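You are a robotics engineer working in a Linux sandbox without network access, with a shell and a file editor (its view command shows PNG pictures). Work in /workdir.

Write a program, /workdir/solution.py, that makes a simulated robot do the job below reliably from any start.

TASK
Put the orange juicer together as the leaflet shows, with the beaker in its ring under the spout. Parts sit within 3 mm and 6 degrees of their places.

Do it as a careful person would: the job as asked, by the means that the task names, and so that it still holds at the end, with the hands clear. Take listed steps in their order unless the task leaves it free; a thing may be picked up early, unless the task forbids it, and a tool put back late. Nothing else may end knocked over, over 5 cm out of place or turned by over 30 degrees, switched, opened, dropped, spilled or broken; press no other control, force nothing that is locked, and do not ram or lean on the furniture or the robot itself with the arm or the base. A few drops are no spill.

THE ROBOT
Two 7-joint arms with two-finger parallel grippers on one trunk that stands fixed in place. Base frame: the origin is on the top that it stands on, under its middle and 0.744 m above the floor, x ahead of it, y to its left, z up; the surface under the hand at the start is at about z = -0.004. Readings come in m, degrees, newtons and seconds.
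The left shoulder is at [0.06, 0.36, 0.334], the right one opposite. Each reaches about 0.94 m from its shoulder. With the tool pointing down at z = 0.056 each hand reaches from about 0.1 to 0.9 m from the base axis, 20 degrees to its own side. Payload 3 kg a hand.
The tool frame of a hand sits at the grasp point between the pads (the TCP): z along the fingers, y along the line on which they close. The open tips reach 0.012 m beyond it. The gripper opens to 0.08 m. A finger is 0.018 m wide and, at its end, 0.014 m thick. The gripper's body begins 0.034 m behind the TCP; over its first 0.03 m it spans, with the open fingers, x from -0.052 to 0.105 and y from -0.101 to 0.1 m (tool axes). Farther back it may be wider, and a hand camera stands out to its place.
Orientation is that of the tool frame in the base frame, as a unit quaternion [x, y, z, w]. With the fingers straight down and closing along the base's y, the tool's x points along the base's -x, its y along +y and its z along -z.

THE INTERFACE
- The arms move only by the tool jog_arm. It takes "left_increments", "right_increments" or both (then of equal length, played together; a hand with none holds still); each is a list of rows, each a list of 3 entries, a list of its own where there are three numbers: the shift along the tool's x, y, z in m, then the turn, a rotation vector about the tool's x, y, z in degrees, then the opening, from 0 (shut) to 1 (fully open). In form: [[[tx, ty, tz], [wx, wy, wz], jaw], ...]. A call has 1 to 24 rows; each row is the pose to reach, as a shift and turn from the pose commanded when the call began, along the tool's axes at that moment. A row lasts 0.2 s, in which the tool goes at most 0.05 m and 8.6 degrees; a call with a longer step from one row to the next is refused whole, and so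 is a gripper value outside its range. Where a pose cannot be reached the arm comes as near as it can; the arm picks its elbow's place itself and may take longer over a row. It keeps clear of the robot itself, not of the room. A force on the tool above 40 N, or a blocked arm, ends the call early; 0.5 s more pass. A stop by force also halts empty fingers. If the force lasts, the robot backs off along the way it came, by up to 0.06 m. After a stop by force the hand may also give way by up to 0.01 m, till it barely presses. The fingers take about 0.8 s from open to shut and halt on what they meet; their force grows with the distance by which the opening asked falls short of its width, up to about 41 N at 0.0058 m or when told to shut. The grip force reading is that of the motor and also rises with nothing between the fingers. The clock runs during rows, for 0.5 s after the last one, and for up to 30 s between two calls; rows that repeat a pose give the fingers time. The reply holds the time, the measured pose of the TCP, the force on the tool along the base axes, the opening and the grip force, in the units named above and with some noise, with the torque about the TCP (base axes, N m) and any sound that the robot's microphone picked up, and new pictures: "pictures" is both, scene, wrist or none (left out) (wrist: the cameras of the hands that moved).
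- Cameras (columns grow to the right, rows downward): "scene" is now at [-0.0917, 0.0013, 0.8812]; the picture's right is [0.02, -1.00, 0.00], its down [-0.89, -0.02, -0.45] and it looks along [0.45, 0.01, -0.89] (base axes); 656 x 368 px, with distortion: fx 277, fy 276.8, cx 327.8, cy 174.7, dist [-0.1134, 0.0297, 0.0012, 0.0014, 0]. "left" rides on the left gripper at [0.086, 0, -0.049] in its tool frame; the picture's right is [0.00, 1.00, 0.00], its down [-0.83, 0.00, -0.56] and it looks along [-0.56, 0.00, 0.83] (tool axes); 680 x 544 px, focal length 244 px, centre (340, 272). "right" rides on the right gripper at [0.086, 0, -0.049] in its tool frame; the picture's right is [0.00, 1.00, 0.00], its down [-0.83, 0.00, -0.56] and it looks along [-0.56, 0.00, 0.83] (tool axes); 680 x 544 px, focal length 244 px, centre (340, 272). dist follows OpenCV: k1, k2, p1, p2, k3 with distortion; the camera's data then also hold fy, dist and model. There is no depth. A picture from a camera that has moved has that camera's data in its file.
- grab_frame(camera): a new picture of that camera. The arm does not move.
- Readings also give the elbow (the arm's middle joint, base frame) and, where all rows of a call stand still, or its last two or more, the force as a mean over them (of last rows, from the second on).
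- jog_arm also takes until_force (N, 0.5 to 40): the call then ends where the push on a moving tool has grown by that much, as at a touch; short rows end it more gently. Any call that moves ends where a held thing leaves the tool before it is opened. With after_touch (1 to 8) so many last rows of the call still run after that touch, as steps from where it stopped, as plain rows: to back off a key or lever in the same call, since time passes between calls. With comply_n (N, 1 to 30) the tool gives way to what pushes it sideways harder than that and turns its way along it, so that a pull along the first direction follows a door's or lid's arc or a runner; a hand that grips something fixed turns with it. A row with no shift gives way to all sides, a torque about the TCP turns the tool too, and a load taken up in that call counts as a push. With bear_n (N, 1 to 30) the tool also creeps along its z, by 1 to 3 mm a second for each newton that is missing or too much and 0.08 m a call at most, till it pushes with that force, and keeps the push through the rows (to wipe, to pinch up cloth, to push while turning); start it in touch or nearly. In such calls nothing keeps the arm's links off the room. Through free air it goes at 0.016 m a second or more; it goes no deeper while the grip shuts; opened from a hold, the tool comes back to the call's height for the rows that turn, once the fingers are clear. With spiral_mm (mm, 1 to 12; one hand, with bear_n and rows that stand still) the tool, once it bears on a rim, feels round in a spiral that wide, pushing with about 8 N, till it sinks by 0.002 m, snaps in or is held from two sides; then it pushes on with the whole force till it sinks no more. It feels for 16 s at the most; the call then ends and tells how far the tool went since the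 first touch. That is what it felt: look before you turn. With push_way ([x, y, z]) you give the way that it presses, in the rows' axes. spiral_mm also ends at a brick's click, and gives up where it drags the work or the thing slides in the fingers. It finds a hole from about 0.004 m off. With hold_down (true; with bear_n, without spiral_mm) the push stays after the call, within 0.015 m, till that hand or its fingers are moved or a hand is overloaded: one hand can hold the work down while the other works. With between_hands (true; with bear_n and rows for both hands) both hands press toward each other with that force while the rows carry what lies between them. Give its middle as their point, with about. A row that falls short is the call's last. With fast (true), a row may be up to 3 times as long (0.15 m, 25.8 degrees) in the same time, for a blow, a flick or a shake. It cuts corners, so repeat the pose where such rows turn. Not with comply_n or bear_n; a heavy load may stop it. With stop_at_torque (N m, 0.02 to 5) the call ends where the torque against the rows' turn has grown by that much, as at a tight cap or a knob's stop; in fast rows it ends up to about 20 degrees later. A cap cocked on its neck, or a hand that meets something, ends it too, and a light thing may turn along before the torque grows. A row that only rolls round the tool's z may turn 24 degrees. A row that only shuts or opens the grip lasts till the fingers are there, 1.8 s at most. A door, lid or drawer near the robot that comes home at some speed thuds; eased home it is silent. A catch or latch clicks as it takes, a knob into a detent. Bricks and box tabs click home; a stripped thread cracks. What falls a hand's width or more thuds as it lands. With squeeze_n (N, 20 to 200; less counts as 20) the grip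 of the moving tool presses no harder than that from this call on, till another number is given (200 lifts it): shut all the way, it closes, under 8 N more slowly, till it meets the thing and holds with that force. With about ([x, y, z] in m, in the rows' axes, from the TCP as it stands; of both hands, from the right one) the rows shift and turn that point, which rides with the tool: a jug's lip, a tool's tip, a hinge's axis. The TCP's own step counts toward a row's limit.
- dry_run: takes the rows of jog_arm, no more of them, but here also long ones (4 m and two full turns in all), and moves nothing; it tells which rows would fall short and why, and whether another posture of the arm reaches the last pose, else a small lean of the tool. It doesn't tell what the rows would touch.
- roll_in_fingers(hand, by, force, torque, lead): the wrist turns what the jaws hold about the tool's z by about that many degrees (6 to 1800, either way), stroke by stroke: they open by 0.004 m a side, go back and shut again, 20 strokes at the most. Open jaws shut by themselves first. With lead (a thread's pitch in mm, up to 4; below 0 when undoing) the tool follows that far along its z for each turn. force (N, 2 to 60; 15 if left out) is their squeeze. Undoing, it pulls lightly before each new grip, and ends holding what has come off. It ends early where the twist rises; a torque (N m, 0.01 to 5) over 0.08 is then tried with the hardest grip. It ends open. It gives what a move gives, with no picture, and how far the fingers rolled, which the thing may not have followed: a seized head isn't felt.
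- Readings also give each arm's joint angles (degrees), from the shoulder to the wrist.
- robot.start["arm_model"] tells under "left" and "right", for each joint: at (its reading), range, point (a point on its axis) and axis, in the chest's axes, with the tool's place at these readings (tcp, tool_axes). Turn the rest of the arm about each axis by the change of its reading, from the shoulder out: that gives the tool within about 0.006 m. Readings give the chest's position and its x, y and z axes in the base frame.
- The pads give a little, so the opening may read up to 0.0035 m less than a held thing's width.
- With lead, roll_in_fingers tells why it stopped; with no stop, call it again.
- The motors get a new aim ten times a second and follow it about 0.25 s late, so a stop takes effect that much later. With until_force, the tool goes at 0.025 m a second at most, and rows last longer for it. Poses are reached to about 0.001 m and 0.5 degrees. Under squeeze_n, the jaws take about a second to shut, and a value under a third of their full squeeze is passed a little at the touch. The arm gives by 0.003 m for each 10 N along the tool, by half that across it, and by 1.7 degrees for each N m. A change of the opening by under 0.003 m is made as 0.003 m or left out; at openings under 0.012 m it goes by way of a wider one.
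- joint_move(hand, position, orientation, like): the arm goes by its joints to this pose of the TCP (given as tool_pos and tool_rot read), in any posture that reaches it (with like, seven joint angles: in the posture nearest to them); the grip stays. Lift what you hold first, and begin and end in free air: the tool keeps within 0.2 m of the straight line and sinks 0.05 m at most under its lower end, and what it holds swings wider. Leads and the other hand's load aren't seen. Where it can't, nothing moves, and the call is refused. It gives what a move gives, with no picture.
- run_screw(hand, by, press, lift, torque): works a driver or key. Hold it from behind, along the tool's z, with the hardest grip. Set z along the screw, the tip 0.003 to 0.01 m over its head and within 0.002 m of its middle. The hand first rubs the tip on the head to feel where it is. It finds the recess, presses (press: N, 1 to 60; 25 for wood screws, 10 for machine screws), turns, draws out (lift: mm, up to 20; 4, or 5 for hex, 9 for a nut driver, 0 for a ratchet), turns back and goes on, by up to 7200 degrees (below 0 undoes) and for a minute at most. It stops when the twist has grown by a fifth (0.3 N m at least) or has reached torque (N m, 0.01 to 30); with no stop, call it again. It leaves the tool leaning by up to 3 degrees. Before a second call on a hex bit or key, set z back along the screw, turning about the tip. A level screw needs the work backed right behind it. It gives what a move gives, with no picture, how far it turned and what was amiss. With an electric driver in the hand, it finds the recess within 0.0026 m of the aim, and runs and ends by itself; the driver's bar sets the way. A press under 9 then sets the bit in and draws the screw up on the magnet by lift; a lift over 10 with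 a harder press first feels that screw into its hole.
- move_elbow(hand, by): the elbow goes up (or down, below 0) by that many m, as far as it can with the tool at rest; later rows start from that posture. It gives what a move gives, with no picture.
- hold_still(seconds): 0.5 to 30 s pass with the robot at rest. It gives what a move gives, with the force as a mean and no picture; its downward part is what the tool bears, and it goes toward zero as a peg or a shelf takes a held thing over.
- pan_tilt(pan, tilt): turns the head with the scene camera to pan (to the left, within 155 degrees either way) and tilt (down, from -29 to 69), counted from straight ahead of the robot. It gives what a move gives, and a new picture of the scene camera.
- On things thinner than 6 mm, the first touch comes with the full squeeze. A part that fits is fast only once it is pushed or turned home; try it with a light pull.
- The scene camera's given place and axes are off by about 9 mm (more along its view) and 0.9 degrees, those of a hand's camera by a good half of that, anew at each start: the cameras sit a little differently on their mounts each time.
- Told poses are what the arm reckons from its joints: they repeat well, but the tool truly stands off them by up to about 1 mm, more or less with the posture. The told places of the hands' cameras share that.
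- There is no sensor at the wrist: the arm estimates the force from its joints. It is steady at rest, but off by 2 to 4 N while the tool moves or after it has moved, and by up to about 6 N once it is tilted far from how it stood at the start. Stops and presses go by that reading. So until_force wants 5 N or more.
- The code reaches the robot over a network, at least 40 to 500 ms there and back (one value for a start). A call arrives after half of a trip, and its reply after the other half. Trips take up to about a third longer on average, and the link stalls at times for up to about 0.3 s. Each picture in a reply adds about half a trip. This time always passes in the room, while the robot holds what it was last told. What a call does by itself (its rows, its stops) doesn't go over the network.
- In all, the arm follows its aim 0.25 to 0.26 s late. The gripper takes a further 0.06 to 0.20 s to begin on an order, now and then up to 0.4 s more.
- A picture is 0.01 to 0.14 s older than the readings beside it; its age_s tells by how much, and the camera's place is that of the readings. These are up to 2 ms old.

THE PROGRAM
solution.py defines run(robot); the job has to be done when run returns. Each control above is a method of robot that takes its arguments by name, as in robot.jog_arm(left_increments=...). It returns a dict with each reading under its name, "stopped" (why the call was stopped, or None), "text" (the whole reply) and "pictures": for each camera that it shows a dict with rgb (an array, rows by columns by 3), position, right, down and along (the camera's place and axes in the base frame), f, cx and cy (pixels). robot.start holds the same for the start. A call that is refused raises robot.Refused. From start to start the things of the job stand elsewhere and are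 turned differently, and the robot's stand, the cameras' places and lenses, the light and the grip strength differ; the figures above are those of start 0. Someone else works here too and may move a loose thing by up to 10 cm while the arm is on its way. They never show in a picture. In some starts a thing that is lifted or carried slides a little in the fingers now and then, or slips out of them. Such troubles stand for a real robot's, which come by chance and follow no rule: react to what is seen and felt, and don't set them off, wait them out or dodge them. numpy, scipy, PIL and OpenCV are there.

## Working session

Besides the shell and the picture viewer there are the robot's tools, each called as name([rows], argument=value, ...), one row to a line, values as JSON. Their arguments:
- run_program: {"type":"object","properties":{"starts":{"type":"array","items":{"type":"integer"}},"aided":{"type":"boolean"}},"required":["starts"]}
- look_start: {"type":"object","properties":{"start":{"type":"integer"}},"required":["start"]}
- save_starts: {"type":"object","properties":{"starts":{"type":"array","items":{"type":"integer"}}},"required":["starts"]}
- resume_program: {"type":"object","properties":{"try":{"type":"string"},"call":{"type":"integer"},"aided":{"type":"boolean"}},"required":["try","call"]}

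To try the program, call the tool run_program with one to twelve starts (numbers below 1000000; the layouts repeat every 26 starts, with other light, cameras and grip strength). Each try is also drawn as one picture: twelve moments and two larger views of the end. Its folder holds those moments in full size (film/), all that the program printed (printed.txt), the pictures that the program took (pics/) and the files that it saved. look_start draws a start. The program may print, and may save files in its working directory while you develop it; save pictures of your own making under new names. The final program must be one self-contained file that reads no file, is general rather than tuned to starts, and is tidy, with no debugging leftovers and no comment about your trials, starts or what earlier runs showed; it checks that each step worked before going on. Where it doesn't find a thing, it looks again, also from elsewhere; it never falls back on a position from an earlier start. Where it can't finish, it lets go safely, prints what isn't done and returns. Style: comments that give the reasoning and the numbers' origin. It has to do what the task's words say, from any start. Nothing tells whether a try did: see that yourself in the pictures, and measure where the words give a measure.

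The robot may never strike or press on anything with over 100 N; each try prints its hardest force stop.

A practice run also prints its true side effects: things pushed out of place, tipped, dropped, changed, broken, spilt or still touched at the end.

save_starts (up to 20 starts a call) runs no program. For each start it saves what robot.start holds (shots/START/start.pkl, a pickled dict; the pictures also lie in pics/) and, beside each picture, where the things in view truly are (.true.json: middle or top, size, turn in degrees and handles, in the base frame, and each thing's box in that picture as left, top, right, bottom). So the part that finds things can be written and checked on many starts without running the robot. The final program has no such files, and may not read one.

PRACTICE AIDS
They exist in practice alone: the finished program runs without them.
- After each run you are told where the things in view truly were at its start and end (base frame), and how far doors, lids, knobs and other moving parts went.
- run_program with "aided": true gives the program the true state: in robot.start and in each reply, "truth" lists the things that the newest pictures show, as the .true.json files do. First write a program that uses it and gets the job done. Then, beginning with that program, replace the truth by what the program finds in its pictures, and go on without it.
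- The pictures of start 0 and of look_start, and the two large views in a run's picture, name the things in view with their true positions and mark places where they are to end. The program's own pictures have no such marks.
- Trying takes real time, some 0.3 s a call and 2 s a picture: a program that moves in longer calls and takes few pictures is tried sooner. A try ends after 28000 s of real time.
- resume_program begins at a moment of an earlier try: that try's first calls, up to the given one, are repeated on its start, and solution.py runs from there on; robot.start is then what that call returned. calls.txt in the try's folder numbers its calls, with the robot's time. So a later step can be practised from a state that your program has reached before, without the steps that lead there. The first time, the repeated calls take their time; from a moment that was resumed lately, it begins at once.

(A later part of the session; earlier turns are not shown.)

```bash
cd /workdir/dev/src; cat 50_shapes.py 55_parts.py 60_vision.py
```

```text
# ---------------------------------------------------------------------------
# Shapes: what a camera can see of a thing, as short pieces of edge between two faces
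# ---------------------------------------------------------------------------
MM = 0.001
EDGE = np.dtype([("point", float, 3), ("along", float, 3), ("faces", float, (2, 3)),
                 ("crease", float), ("clear", bool), ("round", bool)])


@dataclass
class Shape:
    """Edge pieces, and the solids that hide what is behind them.

    A piece shows where one of its faces turns away from the camera, and with the weight
    of its crease where both are seen. The pieces marked round look the same at any yaw.
    """
    edges: np.ndarray
    profiles: list = field(default_factory=list)  # solids of revolution: (frame, rows of radius and z)
    hulls: list = field(default_factory=list)  # convex solids: the planes of their faces
    corners: list = field(default_factory=list)  # points round each solid of either kind

    def __add__(self, other):
        return Shape(np.concatenate([self.edges, other.edges]),
                     self.profiles + other.profiles, self.hulls + other.hulls, self.corners + other.corners)

    def only(self, chosen):
        return Shape(self.edges[chosen], self.profiles, self.hulls, self.corners)

    def at(self, frame):
        """The same shape, set at a frame."""
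        edges, axes = self.edges.copy(), frame[:3, :3]
        edges["point"] = placed(frame, edges["point"])
        edges["along"], edges["faces"] = edges["along"] @ axes.T, edges["faces"] @ axes.T
        edges["round"] &= np.hypot(*frame[:2, 3]) < 0.005 and tilt_of(frame) < 5
        return Shape(edges, [(frame @ own, profile) for own, profile in self.profiles],
                     [planes @ inverse(frame) for planes in self.hulls], [placed(frame, points) for points in self.corners])

    def hides(self, points, eye):
        """Which points a solid hides from the eye; both are in the shape's frame."""
        hidden = np.zeros(len(points), bool)
        with np.errstate(invalid="ignore", divide="ignore"):
            for planes in self.hulls:
                hidden |= crosses_hull(planes, points, eye - points)
            for frame, profile in self.profiles:
                hidden |= crosses_lathe(profile, placed(inverse(frame), points), (eye - points) @ frame[:3, :3])
        return hidden


def crosses_hull(planes, points, sights):
    closing = sights @ planes[:, :3].T
    crossing = -(points @ planes[:, :3].T + planes[:, 3]) / closing
    return np.where(closing < 0, crossing, 0).max(1, initial=0) < np.where(closing >= 0, crossing, 1).min(1, initial=1)


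def crosses_lathe(profile, points, sights):
    """Each stretch of the profile sweeps a cone; solve for the share of it where a line of sight hits."""
    (radius, z), (widening, rise) = profile[:-1].T, np.diff(profile, axis=0).T
    start, rate = (z - points[:, 2:]) / sights[:, 2:], rise / sights[:, 2:]
    pp, ps, ss = ((u[:, :2] * v[:, :2]).sum(1, keepdims=True)
                  for u, v in ((points, points), (points, sights), (sights, sights)))
    a = ss * rate ** 2 - widening ** 2
    b = rate * (ps + start * ss) - radius * widening
    c = pp + 2 * start * ps + start ** 2 * ss - radius ** 2
    share = (np.sqrt(b * b - a * c) * [[[1]], [[-1]]] - b) / a
    return ((np.abs(share - 0.5) <= 0.5) & (np.abs(start + share * rate - 0.5) < 0.5)).any((0, 2))


def pieces(starts, ends, faces=0.0, creases=1.0, step=5.3):
    """Straight edges in pieces no longer than the step. Without faces they show from every side."""
    whole = np.zeros(starts.shape[:-1], EDGE)
    whole["point"], whole["along"], whole["faces"], whole["crease"] = starts, ends - starts, faces, creases
    counts = (np.linalg.norm(ends - starts, axis=-1).ravel() / step).astype(int) + 1
    edges = np.repeat(whole.ravel(), counts)
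    edges["along"] *= MM / np.repeat(counts, counts)[:, None]
    edges["point"] = MM * edges["point"] + np.concatenate([np.arange(n) + 0.5 for n in counts])[:, None] * edges["along"]
    edges["clear"] = not np.any(faces)
    return edges


def loft(loops, creases, corner):
    """Edges of the skin over loops of points (loops, corners, 3) that run counterclockwise."""
    onward = np.roll(loops, -1, 1)
    normals = unit(np.cross(onward[1:] - loops[:-1], loops[1:] - onward[:-1]))
    return np.concatenate([
        pieces(loops[1:-1], onward[1:-1], np.stack([normals[:-1], normals[1:]], 2), np.array(creases)[1:-1, None], 8),
        pieces(loops[:-1], loops[1:], np.stack([np.roll(normals, 1, 1), normals], 2),
               corner * (np.abs(normals[..., Z]) < 0.5))])


def polygon(sides, first=0.0):
    return rot(Z, first + np.arange(sides) * 360 / sides)[:, :2, X]


def lathe(profile, clear=False):
    """A solid of revolution. The profile's rows (radius, z, crease) run outward, up and inward."""
    profile = np.array(profile, float)
    ring = polygon(60 if profile[:, 0].max() > 45 else 36 if profile[:, 0].max() > 18 else 24)
    ring = ring * 2 / (1 + np.cos(np.pi / len(ring)))  # corners and sides straddle the true circle
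    loops = np.array([np.c_[radius * ring, np.full(len(ring), z)] for radius, z, _ in profile])
    edges = loft(loops, profile[:, 2], 0)
    edges["clear"], edges["round"] = clear, True
    if clear:
        return Shape(edges)
    return Shape(edges, profiles=[(np.eye(4), MM * profile[:, :2])], corners=[MM * loops[:, ::2].reshape(-1, 3)])


def block(outline, bottom, top, crease=0.6, corner=0.4):
    """An upright prism on a convex, counterclockwise outline."""
    outline = np.array(outline, float)
    middle = 0 * outline + outline.mean(0)
    loops = np.array([np.c_[loop, np.full(len(outline), z)]
                      for loop, z in ((middle, bottom), (outline, bottom), (outline, top), (middle, top))])
    return Shape(loft(loops, (0, 0, crease, 0), corner)) + solid(loops[1:3].reshape(-1, 3))


def solid(corners):
    """The convex hull of some corners, which only hides things."""
    corners = MM * np.array(corners, float)
    return Shape(np.zeros(0, EDGE), hulls=[np.unique(ConvexHull(corners).equations.round(9), axis=0)], corners=[corners])


def rectangle(x0, x1, y0, y1):
    return [(x0, y0), (x1, y0), (x1, y1), (x0, y1)]


def hexagon(across_flats):
    return polygon(6, 30) * across_flats / np.sqrt(3)


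def mirrored(half):
    """A counterclockwise outline from its half at positive x."""
    return half + [(-x, y) for x, y in half[::-1]]


def lines(*ends, step=5.3):
    return Shape(pieces(*np.array(ends, float).swapaxes(0, 1), step=step))


def loop(outline, z):
    corners = [(x, y, z) for x, y in outline]
    return lines(*zip(corners, corners[1:] + corners[:1]))


# Sizes in mm, fitted to calibrated pictures. Each part stands on z = 0, round its own axis;
# the base's ring and fork and the bowl's spout lie toward -y.
RING = pose((0, -109 * MM, 0))
BOARD = pose((0, -0.0963, 0.005), rot(X, -30))
SHAPES = {
    "base": (lathe([(65, 10.3, 0), (64.1, 10.3, 0.5), (58.4, 91.6, 0), (57.9, 91.6, 0.6), (57.9, 99.4, 0.6), (55, 100.5, 0),
                    (0, 100.5, 0)])
             + lathe([(15, 100.5, 0), (13.7, 100.5, 0.4), (13.7, 116, 0.5), (0, 116, 0)])
             + loop(hexagon(11.9), 116.1)
             + lathe([(32, 10.3, 0), (31.1, 10.3, 1), (31.1, 15.4, 0.2), (27.2, 15.4, 0.2), (27.2, 10.3, 1), (0, 10.3, 0)]).at(RING)
             + block(mirrored([(22.1, -145.7), (35.3, -139.7), (44, -128.4), (65.8, -40.1),
                               (65.8, 40.9), (56.5, 57.3), (40.5, 65.9)]), 2.5, 10.3, 0.4, 0)
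             + solid([(x, y, z) for x in (-17, 17) for y in (-78, -58) for z in (90, 104)])),
    "beaker": lathe([(0, 0, 0), (26, 0.8, 0.6), (29.1, 75, 1), (26.1, 75, 1), (23.2, 4.1, 1), (0, 4.1, 0)], clear=True),
    "spindle": block(hexagon(11.9), 0, 69.6),
    "holder": block(rectangle(-29.9, 29.9, -29.9, 29.9), 0, 23.4),
    "bowl": (lathe([(0, 0, 0), (54.3, 0, 0), (67.9, 9.6, 0), (68.1, 44.8, 1), (64.9, 44.8, 1), (64.8, 11.1, 0.5),
                    (58.1, 3.7, 0.5), (18, 3.7, 0), (18, 21.2, 0.6), (15.5, 21.2, 0.8), (15.5, 0, 0)])
             + block(rectangle(-9.4, 9.4, -99, -67), 0, 11.1, 0.8, 0.2)),
    "strainer": lathe([(0, 0, 0), (63, 0.9, 0), (62.9, 11.2, 0.6), (60, 11.2, 0.6), (60, 4.3, 0.3), (15.9, 4.3, 0.3),
                       (15.9, 15.5, 0.6), (7.4, 15.5, 0.8), (7.4, 0, 0)]),
    "lemon cone": lathe([(0, 0, 0), (27, 0, 0), (27, 2.9, 0.4), (21, 2.9, 0.3), (20.8, 12, 0), (18.4, 22, 0),
                         (13.3, 32, 0), (6.3, 40, 0), (0, 42.8, 0)]),
    "orange cone": lathe([(0, 0, 0), (28.8, 0, 0), (28.9, 12, 0), (25.7, 25, 0), (19.8, 38, 0), (8.5, 50, 0),
                          (0, 54, 0)]),
    "cover": (lathe([(0, 0, 0), (63.2, 0, 0.3), (63.2, 8.5, 0.6), (68.7, 8.5, 1), (62.8, 11.8, 0), (55.8, 48.4, 0),
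                     (39.9, 65.2, 0.3), (0, 65.2, 0)], clear=True)
              + lathe([(0, 66.3, 0), (8.9, 66.3, 0), (8.9, 73.6, 0), (12.6, 73.6, 0), (12.8, 75, 0), (12.8, 86.6, 0), (11.9, 88, 0.3), (0, 88, 0)])),
    # The leaflet's board leans back by 30 degrees; its border and the lines between its panels show.
    "leaflet": (lines(*[((u, 0, 0), (u, 0, 300)) for u in (-210, 210)], *[((-210, 0, v), (210, 0, v)) for v in (0, 300)],
                      *[((u, 0, 8), (u, 0, 269)) for u in (-201, -121, -41, 41, 121, 201)], step=10)
                + solid([(u, depth, v) for u in (-208, 208) for depth in (1, 4) for v in (2, 298)])).at(BOARD),
}
# The borders of a finger's rubber tip, and the whole finger as a solid; y points away from the pad.
FINGER = (lines(((8.7, 2, 9.8), (8.7, 7, 9.8)), ((8.7, 9.4, 7), (8.7, 9.5, -5)),
                ((7, 7.7, -6), (-7, 7.7, -6)), ((-8.7, 1.5, -5.3), (-8.7, 5.5, -5.3)), step=1.3)
          + solid([(x, y, z) for x in (-8.3, 8.3) for y in (-1, 14) for z in (-5, 8.5)])
          + solid([(x, y, z) for x in (-9, 9) for y, z in ((10.5, -7), (15, -7), (14, -40), (29, -40))]))


# ---------------------------------------------------------------------------
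# Seeing: shapes are searched for, and then fitted to, the edges in calibrated pictures
# ---------------------------------------------------------------------------
@dataclass
class Body:
    shape: Shape
    frame: np.ndarray


def sampled(image, pixels):
    """The image's values at pixel positions (rows, columns, 2)."""
    return cv2.remap(image, pixels.astype(np.float32, copy=False), None, cv2.INTER_LINEAR)


class View:
    """A picture of a hand's camera. The arm's mount corrects where the camera is said to be."""
    PALM_ROW = 470  # the gripper's body may cover the picture below this row

    def __init__(self, arm, picture):
        self.arm, self.tool = arm, arm.tool
        axes = Rotation.from_matrix(np.array([picture[key] for key in ("right", "down", "along")]).T)
        self.told = pose(picture["position"], axes.as_matrix())
        self.focal = float(picture["f"])
        self.centre = np.float32([picture["cx"], picture["cy"]]) - 0.5  # counted from the first pixel's middle
        self.image = cv2.GaussianBlur(picture["rgb"].astype(np.float32), (0, 0), 0.7)
        self.fingers = [Body(FINGER, self.tool @ upright(0, 0, 0, turn) @ pose((0, arm.width / 2, 0)))
                        for turn in (0, 180)]
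        across, down = (cv2.Scharr(self.image, -1, *order, scale=1 / 32) for order in ((1, 0), (0, 1)))
        energy = (across ** 2 + down ** 2).sum(2)
        self.grain = max(float(np.sqrt(np.median(energy))), 0.7)
        # Each edge's direction as a vector at twice its angle; it has length 1 at any edge well above the grain.
        self.directions = (np.dstack([(across ** 2 - down ** 2).sum(2), 2 * (across * down).sum(2)])
                           / (energy + (2.5 * self.grain) ** 2)[..., None])
        self.open = np.zeros(energy.shape, np.uint8)
        self.open[2:self.PALM_ROW, 2:-2] = 1

    @property
    def frame(self):
        return self.told @ self.arm.mount

    def pixels(self, local):
        """Where points given in the camera's axes lie in the picture."""
        return local[..., :2] * (self.focal / np.maximum(local[..., 2:], 0.01)) + self.centre

    def shows(self, pixels):
        column, row = pixels[..., 0], pixels[..., 1]
        return (column > 3) & (column < self.image.shape[1] - 4) & (row > 3) & (row < self.PALM_ROW)

    def without(self, bodies):
        """The same view with the fingers and some bodies blanked out, which leaves the rest of the table."""
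        view = copy(self)
        view.open, view.fingers = self.open.copy(), []
        for body in list(bodies) + self.fingers:
            for corners in body.shape.corners:
                pixels = self.pixels(placed(inverse(self.frame) @ body.frame, corners))
                cv2.fillConvexPoly(view.open, cv2.convexHull(pixels.round().astype(np.int32)), 0)
        view.open = cv2.erode(view.open, np.ones((5, 5), np.uint8))
        return view

    def outline(self, body, others=()):
        """The visible edge pieces of a body: their points in the camera's axes, their normals
        in the picture, and weights that grow with their lengths there."""
        edges, camera = body.shape.edges, self.frame
        to_camera = inverse(camera) @ body.frame
        eye = inverse(to_camera)[:3, 3]
        front = (np.einsum("nkj,nj->nk", edges["faces"], eye - edges["point"]) > 0).sum(1)
        weight = np.where(front == 1, np.where(edges["clear"], np.maximum(edges["crease"], 0.5), 1),
                          edges["crease"] * ((front == 2) | edges["clear"]))
        edges, weight = edges[weight > 0], weight[weight > 0]
        local = placed(to_camera, edges["point"])
        along = self.pixels(local + edges["along"] @ to_camera[:3, :3].T) - self.pixels(local)
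        seen = np.flatnonzero(local[:, Z] > 0.03)
        lifted = edges["point"] + 0.0006 * unit(edges["faces"].sum(1))  # clear of the edge's own solid
        for other in [body] + [other for other in others if other is not body]:
            to_other = inverse(other.frame) @ body.frame
            seen = seen[~other.shape.hides(placed(to_other, lifted[seen]), placed(to_other, eye))]
        weight = weight * np.minimum(np.linalg.norm(along, axis=1), 8)
        return local[seen], unit(along[seen] @ [[0, 1], [-1, 0]]), weight[seen]

    def nearest_edges(self, pixels, normals, reach):
        """How far along its normal an edge lies from each pixel, and how sure (0 to 1) that is.

        All edges within about the reach have a say, the nearer and clearer ones more.
        """
        steps = 0.5 * np.arange(-int(5 * reach) - 3, int(5 * reach) + 4)
        line = pixels[:, None] + steps[:, None] * normals[:, None]
        aside = 1.2 * normals[:, None] @ [[0, 1], [-1, 0]]
        left, middle, right = (sampled(self.image, line + k * aside) for k in (-1, 0, 1))
        colours = (left + middle + right) / 3
        slope = np.linalg.norm(colours[:, 2:] - colours[:, :-2], axis=2)
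        askew = np.linalg.norm(left - right, axis=2)[:, 2:-2] / 2.4
        before, here, after = slope[:, :-2], slope[:, 1:-1], slope[:, 2:]
        offsets = steps[2:-2] + np.clip(0.25 * (before - after) / np.minimum(before - 2 * here + after, -1e-6), -0.3, 0.3)
        clearness = (here > before) * (here >= after) * here ** 2 / (here ** 2 + (3 * self.grain) ** 2 + (2.5 * askew) ** 2)
        says = clearness ** 2 * np.exp(-0.5 * (offsets / reach) ** 2)
        return (says * offsets).sum(1) / (says.sum(1) + 1e-9), says.max(1)

    def equations(self, body, others, reach):
        """Weighted rows (slopes by a twist of the camera's axes, miss in pixels) for a body's edges."""
        local, normals, weight = self.outline(body, list(others) + self.fingers)
        inside = self.shows(self.pixels(local))
        local, normals, weight = local[inside], normals[inside], weight[inside]
        if not len(local):
            return np.zeros((0, 6)), np.zeros(0), np.zeros(2)
        miss, sure = self.nearest_edges(self.pixels(local), normals, reach)
        slope = np.c_[normals, -(normals * local[:, :2]).sum(1) / local[:, Z]] * self.focal / local[:, 2:]
        # Neighbouring pieces share their errors: 6 pixels of edge count as one measurement.
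        root = np.sqrt(weight / 6 * sure) / reach
        return np.c_[slope, np.cross(local, slope)] * root[:, None], miss * root, np.array([weight @ sure, weight.sum()])


def twist_change(frame):
    """The matrix that turns a twist along a frame's own axes into one along its parent's."""
    axes = frame[:3, :3]
    return np.block([[axes, np.cross(frame[:3, 3], axes.T).T], [np.zeros((3, 3)), axes]])


def leeway(aside, up, lean, turn):
    """Standard deviations of a twist, from metres and degrees."""
    return np.array([aside, aside, up, *np.radians([lean, lean, turn])])


MOUNT_ERROR = leeway(0.0035, 0.006, 0.4, 0.4)  # from the data sheet; z is along the view
REACHES = (2.5, 2.0, 1.5, 1.5, 1.0, 1.0, 0.7, 0.7, 0.7)  # pixels, from one round of a fit to the next


def fit(views, bodies, others, pivot, sigmas, reaches=REACHES):
    """Move bodies as one onto the edges in the views, by a twist of the pivot that stays within the sigmas.

    Returns the pivot's new frame and the share of the visible outline that lies on edges.
    """
    now = pivot
    for reach in reaches:
        normal, pull, tally = np.diag(sigmas ** -2.0), -twist_between(pivot, now) / sigmas ** 2, 0
        for view in views:
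            for body in bodies:
                slopes, miss, found = view.equations(body, list(others) + list(bodies), reach)
                slopes = slopes @ twist_change(inverse(view.frame) @ now)
                normal, pull, tally = normal + slopes.T @ slopes, pull + slopes.T @ miss, tally + found
        moved = nudged(now, np.linalg.solve(normal, pull))
        for body in bodies:
            body.frame = moved @ inverse(now) @ body.frame
        now = moved
    return now, tally[0] / (tally[1] + 30)


def calibrate(arm, views, bodies, reaches):
    """Fit the camera's mount, the table's height and the bodies' places on it, all at once.

    Views from all round tell the mount's turn and its shift across the tool; the finger tips
    tell its shift along the tool.
    """
    prior = np.concatenate([MOUNT_ERROR, [0.01], np.tile([0.05, 0.05, 0.5], len(bodies))]) ** -2.0
    for reach in reaches:
        normal, pull = np.diag(prior), np.zeros(len(prior))
        pull[:6] = -twist_between(np.eye(4), arm.mount) * prior[:6]
        for view in views:
            for k, body in enumerate(bodies + view.fingers):
                slopes, miss, _ = view.equations(body, bodies, reach)
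                rows = np.zeros((len(miss), len(prior)))
                rows[:, :6] = -slopes
                if k < len(bodies):
                    own = slopes @ twist_change(inverse(view.frame) @ body.frame)
                    rows[:, [7 + 3 * k, 8 + 3 * k, 6, 9 + 3 * k]] = own[:, [0, 1, 2, 5]]
                normal, pull = normal + rows.T @ rows, pull + rows.T @ miss
        step = np.linalg.solve(normal, pull)
        arm.mount = nudged(arm.mount, step[:6])
        for body, (x, y, turn) in zip(bodies, step[7:].reshape(-1, 3)):
            body.frame = body.frame @ upright(x, y, step[6], np.degrees(turn))


def scan(views, shape, frames, shifts, others=(), blur=1.5):
    """Scores (frames, shifts), from 0 to about 1, of how well the views show the shape so placed.

    The outline is worked out once for each frame, so the shifts have to be a few centimetres at most.
    """
    total, seen = np.zeros((2, len(frames), len(shifts)))
    for view in views:
        directions = cv2.GaussianBlur(view.directions * view.open[..., None], (0, 0), blur) * float(np.hypot(1, blur / 1.5))
        moves = (shifts @ view.frame[:3, :3]).astype(np.float32)
        for k, frame in enumerate(frames):
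            local, normals, weight = view.outline(Body(shape, frame), list(others) + view.fingers)
            if len(local) < 3:
                continue
            chosen = np.searchsorted(np.cumsum(weight), (np.arange(SCAN_SAMPLES) + 0.5) / SCAN_SAMPLES * weight.sum())
            pixels = view.pixels(local[chosen].astype(np.float32) + moves[:, None])
            wanted = np.c_[normals[:, 0] ** 2 - normals[:, 1] ** 2, 2 * normals.prod(1)][chosen]
            share = np.sqrt(weight.sum()) / SCAN_SAMPLES
            total[k] += share * (sampled(directions, pixels).reshape(len(shifts), -1) @ np.float32(wanted.ravel()))
            seen[k] += share * sampled(view.open, pixels).sum(1)
    return total / (seen + 2 + len(views))


SCAN_SAMPLES = 64


def grid(half, step, heights=(0.0,)):
    """Shifts over a square."""
    line = step * np.arange(-round(half / step), round(half / step) + 1)
    return np.stack(np.meshgrid(line, line, heights), -1).reshape(-1, 3)


def best_places(views, shape, frames, shifts, others=(), blur=1.5, count=1, free=None):
    """The best few (score, frame) pairs of a scan, at least 0.015 m apart and where free allows."""
    scores = scan(views, shape, frames, shifts, others, blur)
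    places = np.array(frames)[:, None, :3, 3] + shifts
    if free:
        scores[~free(places)] = -1
    found = []
    for _ in range(count):
        k, i = np.unravel_index(scores.argmax(), scores.shape)
        found.append((scores[k, i], shifted(frames[k], shifts[i])))
        scores[np.linalg.norm(places - places[k, i], axis=2) < 0.015] = -1
    return found


def mount_from_fingers(views):
    """A first guess of a camera's mount: the shift that brings the finger tips onto their edges."""
    shifts = grid(0.0096, 0.0008, np.arange(-0.016, 0.016, 0.0012))
    scores = sum(scan([view], FINGER, [finger.frame for finger in view.fingers], shifts @ view.frame[:3, :3].T).sum(0)
                 for view in views)
    return pose(-shifts[scores.argmax()])
```

```bash
cd /workdir/dev/; cat src/65_world.py; cat vlib.py v4.py
```

```text
# ---------------------------------------------------------------------------
# The juicer, and what is known of where its parts are
# ---------------------------------------------------------------------------
@dataclass(frozen=True)
class Part:
    name: str
    seat: np.ndarray  # its place in the base's frame
    entry: float  # the height over its seat at which the fit begins
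    lift: float  # a height over its seat at which it clears all that is below
    grip: float  # the height over its foot at which the jaws take it
    opening: float
    width: float  # what the jaws read when they hold it


PARTS = {part.name: part for part in (  # in the leaflet's order; step 1 is the base itself
    Part("beaker", raised(RING, 0.0103), 0.006, 0.06, 0.070, 0.076, 0.057),
    Part("spindle", pose(0.100 * UP), 0.016, 0.055, 0.055, 0.04, 0.012),
    Part("bowl", pose(0.1003 * UP), 0.017, 0.095, 0.039, 0.03, 0.004),
    Part("strainer", pose(0.122 * UP), 0.048, 0.08, 0.018, 0.055, 0.031),
    Part("lemon cone", pose(0.138 * UP), 0.032, 0.06, 0.0165, 0.06, 0.041),
    Part("orange cone", pose(0.141 * UP), 0.04, 0.07, 0.023, 0.075, 0.056),
    Part("cover", pose(0.137 * UP), 0.009, 0.085, 0.083, 0.05, 0.025))}
PERIODS = {"base": 360, "bowl": 360, "leaflet": 360, "holder": 90, "spindle": 60}  # the rest is round
IN_HOLDER = pose(0.005 * UP)  # where the spindle waits

# The room that each thing takes up: (y, half x, half y, border, bottom, top) of upright prisms, in mm.
BULK = {
    "base": [(-40, 46, 86, 20, 0, 16), (0, 0, 0, 64, 0, 55), (0, 0, 0, 61, 0, 101), (0, 0, 0, 14, 0, 116),
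             (-67, 16, 10, 0, 90, 113)],
    "beaker": [(0, 0, 0, 29, 0, 75)],
    "spindle": [(0, 0, 0, 7, 0, 70)],
    "holder": [(0, 30, 30, 0, 0, 24)],
    "bowl": [(0, 0, 0, 68, 0, 45), (-83, 10, 16, 0, 0, 12)],
    "strainer": [(0, 0, 0, 63, 0, 11), (0, 0, 0, 16, 0, 16)],
    "lemon cone": [(0, 0, 0, 27, 0, 3), (0, 0, 0, 21, 0, 28), (0, 0, 0, 15, 0, 43)],
    "orange cone": [(0, 0, 0, 29, 0, 33), (0, 0, 0, 22, 0, 54)],
    "cover": [(0, 0, 0, 69, 0, 12), (0, 0, 0, 62, 0, 55), (0, 0, 0, 50, 0, 66), (0, 0, 0, 13, 0, 88)],
}
WALL_FOOT = lines(((0, -600, 0), (0, 600, 0)), step=15)
TABLE_TILES = [(x, y) for x in np.arange(0, 0.71, 0.1) for y in np.arange(-0.5, 0.61, 0.1)]  # the arms' reach


def bulk(name, frame):
    if name == "leaflet":  # the board, the table under it, and the leg that props it up
        return [prism(frame @ BOARD, 0.21, 0.003, 0, 0, 0.3), prism(frame, 0.21, 0.09, 0, 0, 0.015),
                prism(frame @ pose((0, 0.096, 0), rot(X, 9)), 0.21, 0.003, 0, 0, 0.268)]
    return [prism(frame @ pose((0, MM * y, 0)), *MM * np.array(sizes)) for y, *sizes in BULK[name]]


def turned(frame, yaw):
    """The frame turned about the vertical through its origin."""
    return pose(frame[:3, 3], rot(Z, yaw) @ frame[:3, :3])


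def on_table(sigma):
    """Leeway of a thing that stands; the arm's own reckoning of height is good to about 0.6 mm."""
    return leeway(sigma, 0.0006, 0.1, 2.5)


class World:
    SEEN = 0.3  # bare table and other things score up to about 0.25 in a scan, the thing itself 0.45 or more

    def __init__(self):
        self.bodies = {}
        self.installed = []
        self.table = -0.004
        self.wall = None

    def frame(self, name):
        return self.bodies[name].frame

    def seat(self, name):
        """Where a part belongs. The cover goes into the bowl, which has 2 mm of play on the base."""
        seat = self.frame("base") @ PARTS[name].seat
        if name == "cover":
            seat[:2, 3] = self.frame("bowl")[:2, 3]
        return upright(*seat[:3, 3], yaw_of(seat))

    def group(self, name):
        """A thing with all that it carries."""
        if name == "base":
            return [name] + self.installed
        if name == "holder" and "spindle" in self.bodies and np.linalg.norm(
                (inverse(self.frame(name) @ IN_HOLDER) @ self.frame("spindle"))[:3, 3]) < 0.006:
            return [name, "spindle"]
        return [name]

    def others(self, names):
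        return [body for name, body in self.bodies.items() if name not in names]

    def things(self, without=()):
        return [piece for name, body in self.bodies.items() if name not in without for piece in bulk(name, body.frame)]

    def room(self):
        """Table, wall and the sides of the work place. Until they are found, a safe guess of all that may stand there."""
        sides = [prism(upright(0, y, 0), 2, 0.5, 0, 0, 1.5) for y in (-1.5, 1.5)]
        if self.wall is None:
            return sides + [prism(np.eye(4), 2, 2, 0, -0.1, 0.2), prism(upright(1.06, 0, 0), 0.5, 2, 0, 0, 1.5),
                            prism(upright(0.7, 0.3, 0), 0.2, 0.5, 0, 0, 0.28)]
        return sides + [prism(np.eye(4), 2, 2, 0, -0.1, self.table - 0.002),
                        prism(self.wall @ pose((0.495, 0, 0)), 0.5, 2, 0, 0, 1.5),
                        prism(upright(0, -1.2, 0), 2, 0.53, 0, 0, 0.1)]  # what lies on the next table

    def shape(self, name):
        """The shape of a thing with all that it carries."""
        shape = SHAPES[name]
        for carried in self.group(name)[1:]:
            shape += SHAPES[carried].at(inverse(self.frame(name)) @ self.frame(carried))
        return shape

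    def put(self, name, frame):
        for carried in self.group(name)[1:]:
            self.bodies[carried].frame = frame @ inverse(self.frame(name)) @ self.frame(carried)
        self.bodies[name] = Body(SHAPES[name], frame)

    def refine(self, name, views, frame, spread=0.004):
        """(score, frame) of the best fit close to a frame."""
        shape, others = self.shape(name), self.others(self.group(name))
        turns = (-2, 0, 2) if name in PERIODS else (0,)
        frame = best_places(views, shape, [turned(frame, turn) for turn in turns], grid(spread, spread / 5), others)[0][1]
        frame = fit(views, [Body(shape, frame)], others, frame, on_table(0.003))[0]
        return scan(views, shape, [frame], np.zeros((1, 3)), others, blur=1)[0, 0], frame

    def search(self, name, views, tiles, heights=(0.0,)):
        """(score, frame) of the best place for an upright thing on the free parts of some tiles of the table."""
        shape, group = self.shape(name), self.group(name)
        others, taken = self.others(group), self.things(group) + TRUNK
        round_part = shape.only(shape.edges["round"])
        if name == "holder":
            round_part, yaws = shape, (0, 22, 45, 67)
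        else:
            yaws = (0,)
        radius = MM * max(max(row[1], row[3]) for row in BULK[name])
        places = best_places([view.without(others) for view in views], round_part,
                             [upright(x, y, self.table, yaw) for x, y in tiles for yaw in yaws],
                             grid(0.048, 0.004), blur=1.5 + (len(heights) > 1), count=3,
                             free=lambda places: gaps(taken, places + 0.008 * UP).min(-1) > radius - 0.01)
        found = []
        for _, frame in places:
            frame = best_places(views, round_part, [frame], grid(0.006, 0.0015, heights), others)[0][1]
            if name in PERIODS:
                frames = [turned(frame, yaw) for yaw in range(0, PERIODS[name], 3)]
                frame = best_places(views, shape.only(~shape.edges["round"]), frames, grid(0, 1), others)[0][1]
            found.append(self.refine(name, views, frame))
        return max(found, key=lambda pair: pair[0])

    def follow(self, name, views):
        """Find a thing where it was or, since someone may have moved it, nearby. False if it isn't seen."""
        score, frame = self.refine(name, views, self.frame(name))
        if score < 0.5:
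            tiles = grid(0.1, 0.1)[:, :2] + frame[:2, 3]
            other_score, other_frame = self.search(name, views, tiles)
            if other_score > max(1.25 * score, self.SEEN + 0.1):
                score, frame = other_score, other_frame
        if score > self.SEEN:
            self.put(name, frame)
        return score > self.SEEN

    def find_surroundings(self, views):
        """The leaflet stands at the back and faces the robot; the wall meets the table behind everything."""
        leaflet = SHAPES["leaflet"]
        frames = [upright(x, y, self.table, yaw) for x in (0.5, 0.7) for y in np.arange(-0.5, 0.61, 0.2)
                  for yaw in range(-122, -57, 4)]
        score, frame = max((best_places(views, leaflet, [turned(frame, yaw) for yaw in range(-3, 4)],
                                        grid(0.012, 0.002), blur=1)[0]
                            for _, frame in best_places(views, leaflet, frames, grid(0.1, 0.008), blur=2.5, count=12)),
                           key=lambda pair: pair[0])
        if score < 0.5:
            raise Trouble("the leaflet is not to be seen")
        self.put("leaflet", frame)
        frames = [upright(x, 0, self.table, yaw) for x in (0.55, 0.65, 0.75, 0.85) for yaw in np.arange(-27, 27.1, 0.75)]
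        score, wall = best_places(views, WALL_FOOT, frames, np.outer(np.arange(-0.05, 0.05, 0.003), (1, 0, 0)),
                                  self.others(()), blur=2)[0]
        if score < self.SEEN:
            raise Trouble("the wall is not to be seen")
        return wall

    def calibrate(self, views, reaches):
        """Calibrate each hand's camera on all that has been found; the arms agree on the table's height."""
        heights = []
        for arm in dict.fromkeys(view.arm for view in views):
            bodies = [body for name, body in self.bodies.items() if name != "leaflet"]
            calibrate(arm, [view for view in views if view.arm is arm], bodies, reaches)
            heights.append(self.frame("base")[2, 3])
        self.table = np.mean(heights)
        for body in self.bodies.values():
            body.frame = raised(body.frame, self.table - heights[-1])

    def discover(self, views):
        """Find everything, large things first, so that their edges don't pass for small ones."""
        self.bodies = {}
        for arm in dict.fromkeys(view.arm for view in views):
            arm.mount = mount_from_fingers([view for view in views if view.arm is arm])
        score, base = self.search("base", views, TABLE_TILES, heights=np.arange(-0.012, 0.013, 0.003))
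        if score < self.SEEN:
            raise Trouble("the base is not to be seen")
        self.put("base", base)
        self.calibrate(views, (3, 3) + REACHES)
        wall = self.find_surroundings(views)
        for name in ("bowl", "strainer", "cover", "orange cone", "lemon cone", "holder", "beaker"):
            score, frame = self.search(name, views, TABLE_TILES)
            if score < self.SEEN:
                raise Trouble(f"the {name} is not to be seen")
            self.put(name, frame)
        self.put("spindle", self.frame("holder") @ IN_HOLDER)
        self.calibrate(views, REACHES[2:])
        self.wall = wall


import glob,pickle,time,sys
src=''.join(open(f).read() for f in sorted(glob.glob('/workdir/dev/src/[1-6]*.py')))
exec(compile(src,'src','exec'))
np.set_printoptions(precision=2,suppress=True,linewidth=200)
NAMES={'juicer base':'base','juice beaker':'beaker','drive spindle':'spindle','spindle holder':'holder','juicer bowl':'bowl','pulp strainer':'strainer','lemon cone':'lemon cone','orange cone':'orange cone','dust cover':'cover','leaflet':'leaflet'}
class FakeArm:
    def __init__(s,side): s.side=side; s.mount=np.eye(4)
def mkview(e,arm):
    sd=e['cam']; arm.tool=pose(e[sd+'_tool_pos'],Rotation.from_quat(e[sd+'_tool_rot']).as_matrix()); arm.width=e[sd+'_grip_width']
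    v=View(arm,e); v.rgb=e['rgb']; v.e=e; return v
def tframe(t):
    n=NAMES[t['name']]; z=t['foot_top_z'][0]
    return upright(*t['centre'][:2],z,t['yaw'])@pose((0,{'base':0.04,'bowl':0.0155}.get(n,0),0))
def truths(entries):
    T={}
    for e in entries:
        for t in e.get('truth',[]):
            if t['name'] in NAMES: T[NAMES[t['name']]]=tframe(t)
    if 'holder' in T: T['holder'][2,3]=T['base'][2,3] if 'base' in T else T['holder'][2,3]-0.005
    elif 'spindle' in T: T['holder']=raised(T['spindle'],-0.005)
    return T
def survey(n):
    L=pickle.load(open(glob.glob(f'/workdir/runs/01[56]_start{n}/log.pkl')[0],'rb')); A={s:FakeArm(s) for s in SIDES}
    return A,[mkview(e,A[e['cam']]) for e in L[1:]],truths(L)
STARTS=[26,27,28,29,30,32,34,35,37,41,45,47,49,51]
def overlay(v,bodies,others=(),size=400,whole=False,label=''):
    O=[v.outline(b,list(others)+list(bodies)+v.fingers) for b in bodies]
    U=np.vstack([v.pixels(o[0]) for o in O]); N=np.vstack([o[1] for o in O]); k=v.shows(U); U=U[k]; N=N[k]
    if whole or not len(U): c0=np.array([340,272.]); s=size/680
    else: c0=(U.min(0)+U.max(0))/2; s=min(size*0.88/max(np.ptp(U,axis=0).max(),1),7)
    M=np.array([[s,0,size/2-s*c0[0]],[0,s,size/2-s*c0[1]]]); im=cv2.warpAffine(v.rgb[...,::-1].copy(),M,(size,size),flags=cv2.INTER_CUBIC); im=((im/255.)**0.65*255).astype(np.uint8)
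    for u in U: cv2.circle(im,tuple(np.round((u*s+M[:,2])*8).astype(int)),7,(0,255,0),-1,cv2.LINE_AA,3)
    cv2.putText(im,label,(5,18),0,0.55,(0,255,255),1)
    return im
def show(ims,n=5,fn='/tmp/m.png'):
    ims=list(ims)
    while len(ims)%n: ims.append(ims[0]*0)
    cv2.imwrite(fn,np.vstack([np.hstack(ims[i:i+n]) for i in range(0,len(ims),n)]))
def mm6(t): return np.r_[t[:3]*1000,np.degrees(t[3:])]
from vlib import *
for n in STARTS[int(sys.argv[1])::2]:
    A,V,T=survey(n); t=time.time(); W=World(); sc=[]
    o=W.search
    W.search=lambda *a,**k:(r:=o(*a,**k),sc.append(r[0]))[0]
    W.discover(V)
    print(n,'dz',round((W.table-T['base'][2,3])*1000,1),' '.join(f"{k[:4]} {apart(T[k],W.frame(k))*1000:.1f}"+(f"/{wrapped(yaw_of(T[k])-yaw_of(W.frame(k)),PERIODS[k]):.1f}" if k in PERIODS else '') for k in W.bodies if k in T),np.array(sc),round(time.time()-t))
```

```bash
cd /workdir/dev/; cat xaid.py x6b.py x7.py; ls -la . ../runs/*/ | grep -E "pkl|^\.\./"
```

```text
import pickle
np.set_printoptions(precision=4,suppress=True,linewidth=200)
def dn(yaw,pitch=0): return rot(Z,yaw)@FINGERS_DOWN@rot(Y,pitch)
def viewpose(target,yaw,pitch,dist):
    R=dn(yaw,pitch); return pose(np.array(target)-R@np.array([-0.5623,0,0.8269])*dist-R@[0.086,0,-0.049],R)
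PARK=np.array([-130.,-5,0,120,0,65,0])
PP={'juice beaker':(0.029,0.075,0.070,0.076,0.0105,0.06),'drive spindle':(0.007,0.07,0.055,0.04,0.100,0.055),'juicer bowl':(0.069,0.045,0.036,0.03,0.100,0.085),'pulp strainer':(0.063,0.008,0.018,0.055,0.122,0.075),'lemon cone':(0.027,0.043,0.016,0.06,0.138,0.06),'orange cone':(0.029,0.054,0.023,0.075,0.141,0.07),'dust cover':(0.069,0.088,0.083,0.05,0.145,0.075)}
class Aid:
    def __init__(s,robot):
        s.link=Link(robot); s.A={k:Arm(s.link,k) for k in SIDES}; s.rng=np.random.default_rng(0); s.truth={}; s.log=[]; s.upd(); s.done=[]
    def upd(s):
        for t in s.link.readings.get('truth',[]): s.truth[t['name']]=t
    def F(s,n):
        t=s.truth[n]; return upright(*t['centre'][:2],t['foot_top_z'][0],t['yaw'])@pose((0,{'juicer base':0.04,'juicer bowl':0.0155}.get(n,0),0))
    def look(s,cam,tag):
        s.link.call('hold_still',seconds=0.5)
        p=dict(s.link.call('grab_frame',camera=cam)['pictures'][cam]); s.upd(); p.update(tag=tag,cam=cam,**{k:v for k,v in s.link.readings.items() if k not in('pictures','text')}); s.log.append(p)
        pickle.dump(s.log,open('log.pkl','wb')) if len(s.log)%10==0 else 0
    def other(s,a): return s.A['left' if a.side=='right' else 'right']
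    def prisms(s,a,skip=None):
        b=s.F('juicer base'); tz=b[2,3]; ob=s.other(a)
        o=TRUNK+arm_prisms(ob.side,ob.joints)+[prism(upright(0,0,0),2,2,0,-0.1,tz-0.004),prism(upright(1.2,0,0),0.5,2,0,0,1)]
        o+=[prism(b,0,0,0.066,0,0.1),prism(b,0,0,0.014,0,0.116),prism(b@pose((0,-0.068,0)),0.016,0.012,0,0,0.112),prism(b@pose((0,-0.1,0)),0,0.01,0.04,0,0.015)]
        o+=[prism(s.F('leaflet')@pose((0,-0.0963,0.005),rot(X,-30)),.21,.003,0,0,.3)]
        if 'spindle holder' in s.truth: o+=[prism(s.F('spindle holder'),.03,.03,0,0,.024)]
        o+=[prism(s.F(n),0,0,PP[n][0],0,PP[n][1]) for n in PP if n!=skip and n in s.truth and not(n=='juicer bowl' and n in s.done and skip)]
        return o
    def travel(s,a,q,load=None,skip=None,tilt=60):
        for _ in range(3):
            path=Router(a.side,a.joints,q,s.prisms(a,skip),hand_balls(a.width,load),0.13,tilt,s.rng).route()
            if path is None: print('no path',a.side,a.joints,q.round()); continue
            for h in path:
                q0=a.joints
                if not a.hop(h): print('refused',a.side,q0,h.round()); break
                pass
            else: return True
            if np.abs(h-q).max()<1e-6: return False
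        return False
    def goto(s,a,tools,load=None,skip=None):
        for ap in find_approaches(a.side,[([t],0) for t in tools],s.prisms(a,skip),hand_balls(a.width,load),a.joints,3):
            if s.travel(a,ap.joints,load,skip): return True
        print('goto failed',a.side); return False
    def rep(s,a,tag,ref):
        t=s.link.readings['text']; print('  ',tag,'d',((a.tool-ref)[:3,3]*1000).round(1),'yaw',round(yaw_of(a.tool@inverse(ref)),1),'F',a.reading('force'),a.reading('wrist_torque'),'w',a.width,'|',(s.link.readings.get('stopped') or '')[30:75],'|',[l[:70] for l in t.split('\n') if not l.startswith(('left','right','chest','head','time','truth','stop'))][:3])
TR=[{'name': 'juicer base', 'centre': [0.509, -0.035, 0.052], 'size': [0.132, 0.212, 0.116], 'yaw': -101.0, 'tilt': 0, 'foot_top_z': [-0.006, 0.11], 'box': [159, 0, 291, 190]}, {'name': 'pulp strainer', 'centre': [0.229, -0.305, 0.002], 'size': [0.126, 0.126, 0.016], 'yaw': -162.0, 'tilt': 0, 'foot_top_z': [-0.006, 0.01]}, {'name': 'lemon cone', 'centre': [0.386, 0.139, 0.016], 'size': [0.054, 0.054, 0.043], 'yaw': -20.0, 'tilt': 0, 'foot_top_z': [-0.006, 0.037]}, {'name': 'orange cone', 'centre': [0.118, -0.058, 0.021], 'size': [0.058, 0.058, 0.054], 'yaw': -60.0, 'tilt': 0, 'foot_top_z': [-0.006, 0.048]}, {'name': 'dust cover', 'centre': [0.593, -0.247, 0.038], 'size': [0.138, 0.138, 0.088], 'yaw': 140.0, 'tilt': 0, 'foot_top_z': [-0.006, 0.082], 'box': [46, 110, 164, 208]}, {'name': 'leaflet', 'centre': [0.564, 0.322, 0.127], 'size': [0.42, 0.193, 0.265], 'yaw': -90.0, 'tilt': 0, 'foot_top_z': [-0.006, 0.26], 'box': [348, 56, 680, 277]}, {'name': 'spindle holder', 'centre': [0.246, 0.141, 0.006], 'size': [0.06, 0.06, 0.024], 'yaw': -125.0, 'tilt': 0, 'foot_top_z': [-0.001, 0.069]}]
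def run(robot):
    robot.start.update(robot.hold_still(seconds=0.5)); s=Aid(robot); A=s.A
    s.truth.update({t['name']:t for t in TR}); s.look('scene','s0')
    for a in A.values(): s.travel(a,PARK)
    s.look('scene','scene')
    s.done=['juice beaker','drive spindle','juicer bowl','pulp strainer']
    for n,(r,h,gz,w,seat,lift) in PP.items():
        if n in s.done: continue
        def goal():
            return s.F('juicer base')@pose((0,-0.1089*(n=='juice beaker'),seat))
        best=(99,)
        if n=='juicer bowl': Gs=[[upright(0,0,0,a)@pose((0,0.067,gz),dn(f))] for a in range(-135,136,15) for f in (0,180)]
        else: Gs=[[upright(0,0,0,90)@pose((0,0,gz),dn(y)) for y in range(0,360,60 if n in('drive spindle','lemon cone') else 15)]]
        for a in A.values():
            for G in Gs:
                p=find_approaches(a.side,[([raised(s.F(n)@g,0.07),s.F(n)@g],0) for g in G],s.prisms(a,n),hand_balls(w),PARK)
                q=find_approaches(a.side,[([raised(goal()@g,lift),goal()@g],0) for g in G],s.prisms(a,n),hand_balls(w),PARK)
                if p and q and p[0].cost+q[0].cost<best[0]: best=(p[0].cost+q[0].cost,a,G,p[0])
        if len(best)==1: print('cannot',n); break
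        _,a,G,p=best; b=s.other(a); print(n,a.side,p.joints.round())
        for k in range(3):
            a.set_jaws(w); f0=s.F(n)
            if k: p=find_approaches(a.side,[([raised(s.F(n)@g,0.07),s.F(n)@g],0) for g in G],s.prisms(a,n),hand_balls(w),a.joints)[0]
            if not s.travel(a,p.joints): return
            s.look(a.side,n+' hover'); a.slide(raised(p.tools[1],0.04)); s.look(a.side,n+' low')
            if apart(f0,s.F(n))>0.002: print('moved'); continue
            a.slide(p.tools[1],until_force=10); s.look(a.side,n+' open')
            a.set_jaws(0,squeeze_n=40); w0=a.width; a.slide(p.tools[0]); s.look(a.side,n+' held'); s.rep(a,f'up {w0}',p.tools[0]); print([l for l in s.link.readings['text'].split('\n') if 'truth' not in l][-3:])
            if a.width>0.002: break
        load=balls([0],[0],[gz-0.01],0.012+r*0.6); sg=1 if a.side=='left' else -1
        if n=='juicer bowl': load=np.array([[*placed(inverse(G[0]),[0,0,0.03]),0.06]])
        if n in('pulp strainer','dust cover','drive spindle'):
            ctr=np.array([0.40,0.0,0.36])
            if s.goto(a,[pose(ctr+[0,0,gz],dn(y)) for y in (0,)],load,n):
                d=0.11+r
                for pt in (-50,-100):
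                    if s.goto(b,[viewpose(ctr+[0,0,0.02],y*sg,pt,dd) for y in (70,50,90,110) for dd in (d,d+0.03,d+0.06)],None,n): s.look(b.side,n+f' {pt}')
                s.travel(b,PARK,None,n)
        for k in range(3):
            g0=goal(); q=find_approaches(a.side,[([raised(g0@g,lift),g0@g],0) for g in G],s.prisms(a,n),hand_balls(w),a.joints)[0]
            s.travel(a,q.joints,load,n); s.look(a.side,n+' over')
            if apart(goal(),g0)<0.002: break
            print('moved')
        T=q.tools[1]; up=lift-0.015; a.slide(raised(T,up)); s.look(a.side,n+' near')
        if apart(goal(),g0)>0.002: print('moved late'); break
        big={'juice beaker':0.004,'drive spindle':0.002,'juicer bowl':0.003,'pulp strainer':0.003,'lemon cone':0.002,'orange cone':0.004,'dust cover':0.003}[n]
        tests=[(k*big*c,k*big*d,0) for k in (0.6,1.2) for c,d in((1,0),(-1,0),(0,1),(0,-1))]
        if n in('drive spindle','lemon cone'): tests+=[(0,0,y) for y in (5,-10,15,30)]
        if n=='juicer bowl': tests+=[(0,0,y) for y in (3,-3,6,-6)]
        for dx,dy,yaw in tests+[(0,0,0)]:
            M=upright(g0[0,3]+dx,g0[1,3]+dy,0,yaw)@upright(-g0[0,3],-g0[1,3],0)@T
            a.slide(raised(M,up)); a.slide(raised(M,-0.02),step=0.01,until_force=7); s.rep(a,f'touch {dx*1000:.1f} {dy*1000:.1f} {yaw}',T)
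            if dx or dy or yaw: a.slide(raised(a.tool,0.012)); a.slide(raised(M,up))
        s.look(a.side,n+' touch')
        if n in('drive spindle','lemon cone'):
            a.jog([[[0,0,0],[0,0,y],0] for y in np.linspace(2,25,12)],stop_at_torque=0.4); s.rep(a,'twist',T); s.look(a.side,n+' twisted')
        a.jog([[[0,0,0],[0,0,0],0]]*12,bear_n=12); s.rep(a,'press',T)
        a.set_jaws(w); a.slide(raised(a.tool,0.04)); s.look(a.side,n+' left'); print('   ',s.truth[n],s.truth['juicer base']['centre'],s.truth['juicer base']['yaw'],s.truth['juicer base']['foot_top_z'])
        s.done.append(n); s.travel(a,PARK,None,n); s.look('scene',n+' scene')
        pickle.dump(s.log,open('log.pkl','wb'))
PARK=np.array([-130.,-8,0,132,0,56,0])
def run(robot):
    s=Aid(robot); A=s.A
    def prisms(a,skip=None):
        ob=s.other(a); return TRUNK+arm_prisms(ob.side,ob.joints)+[prism(upright(0,0,0),2,2,0,-0.1,0.2),prism(upright(1.06,0,0),0.5,2,0,0,1),prism(upright(0.7,0.3,0),0.2,0.5,0,0,0.28),prism(upright(0,1.5,0),2,0.5,0,0,1),prism(upright(0,-1.5,0),2,0.5,0,0,1)]
    s.prisms=prisms
    for a in A.values(): print(a.hop(np.array([a.joints[0],-28,0,146,0,62,a.joints[6]])),s.travel(a,PARK),end=' ')
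    s.link.call('pan_tilt',pan=0,tilt=62); s.look('scene','scene')
    for a in A.values():
        sg=1 if a.side=='left' else -1
        for yaw in (90,0,-90,180):
            if s.goto(a,[pose((0.37,0.13*sg,0.31),dn(yaw*sg,10))]): s.look(a.side,'survey')
        s.travel(a,PARK)
    pickle.dump(s.log,open('log.pkl','wb'))
-rw-r--r-- 1 agent agent    825 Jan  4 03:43 c22.pkl
-rw-r--r-- 1 agent agent 261878 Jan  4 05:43 gstate.pkl
-rw-r--r-- 1 agent agent  42280 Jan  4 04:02 truths.pkl
../runs/003_start10/:
../runs/004_start0/:
../runs/005_start0/:
-rw-r--r--  1 agent agent 24474357 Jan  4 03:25 log.pkl
../runs/006_start22/:
-rw-r--r--  1 agent agent 34096633 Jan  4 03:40 log.pkl
../runs/007_start1/:
../runs/008_start22/:
-rw-r--r--  1 agent agent 25201624 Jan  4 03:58 log.pkl
../runs/009_start0/:
../runs/010_start13/:
-rw-r--r--  1 agent agent 31835011 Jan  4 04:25 log.pkl
../runs/011_start13/:
../runs/012_start13/:
../runs/013_start13/:
-rw-r--r--  1 agent agent 13306519 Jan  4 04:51 log.pkl
../runs/014_start13/:
-rw-r--r--  1 agent agent 33668046 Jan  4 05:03 log.pkl
../runs/015_start26/:
-rw-r--r--  1 agent agent 6290455 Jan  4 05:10 log.pkl
../runs/015_start27/:
-rw-r--r--  1 agent agent 9626577 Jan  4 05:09 log.pkl
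../runs/016_start28/:
-rw-r--r--  1 agent agent 9626549 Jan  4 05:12 log.pkl
../runs/016_start29/:
-rw-r--r--  1 agent agent 9626549 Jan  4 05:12 log.pkl
../runs/016_start30/:
-rw-r--r--  1 agent agent 9627133 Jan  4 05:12 log.pkl
../runs/016_start32/:
-rw-r--r--  1 agent agent 9626549 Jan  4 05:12 log.pkl
../runs/016_start34/:
-rw-r--r--  1 agent agent 9627133 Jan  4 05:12 log.pkl
../runs/016_start35/:
-rw-r--r--  1 agent agent 9626549 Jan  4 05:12 log.pkl
../runs/016_start37/:
-rw-r--r--  1 agent agent 9627133 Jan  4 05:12 log.pkl
../runs/016_start41/:
-rw-r--r--  1 agent agent 9627133 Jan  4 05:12 log.pkl
../runs/016_start45/:
-rw-r--r--  1 agent agent 9626549 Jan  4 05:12 log.pkl
../runs/016_start47/:
-rw-r--r--  1 agent agent 9627943 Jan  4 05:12 log.pkl
../runs/016_start49/:
-rw-r--r--  1 agent agent 9627133 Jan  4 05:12 log.pkl
../runs/016_start51/:
-rw-r--r--  1 agent agent 9626549 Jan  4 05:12 log.pkl
```

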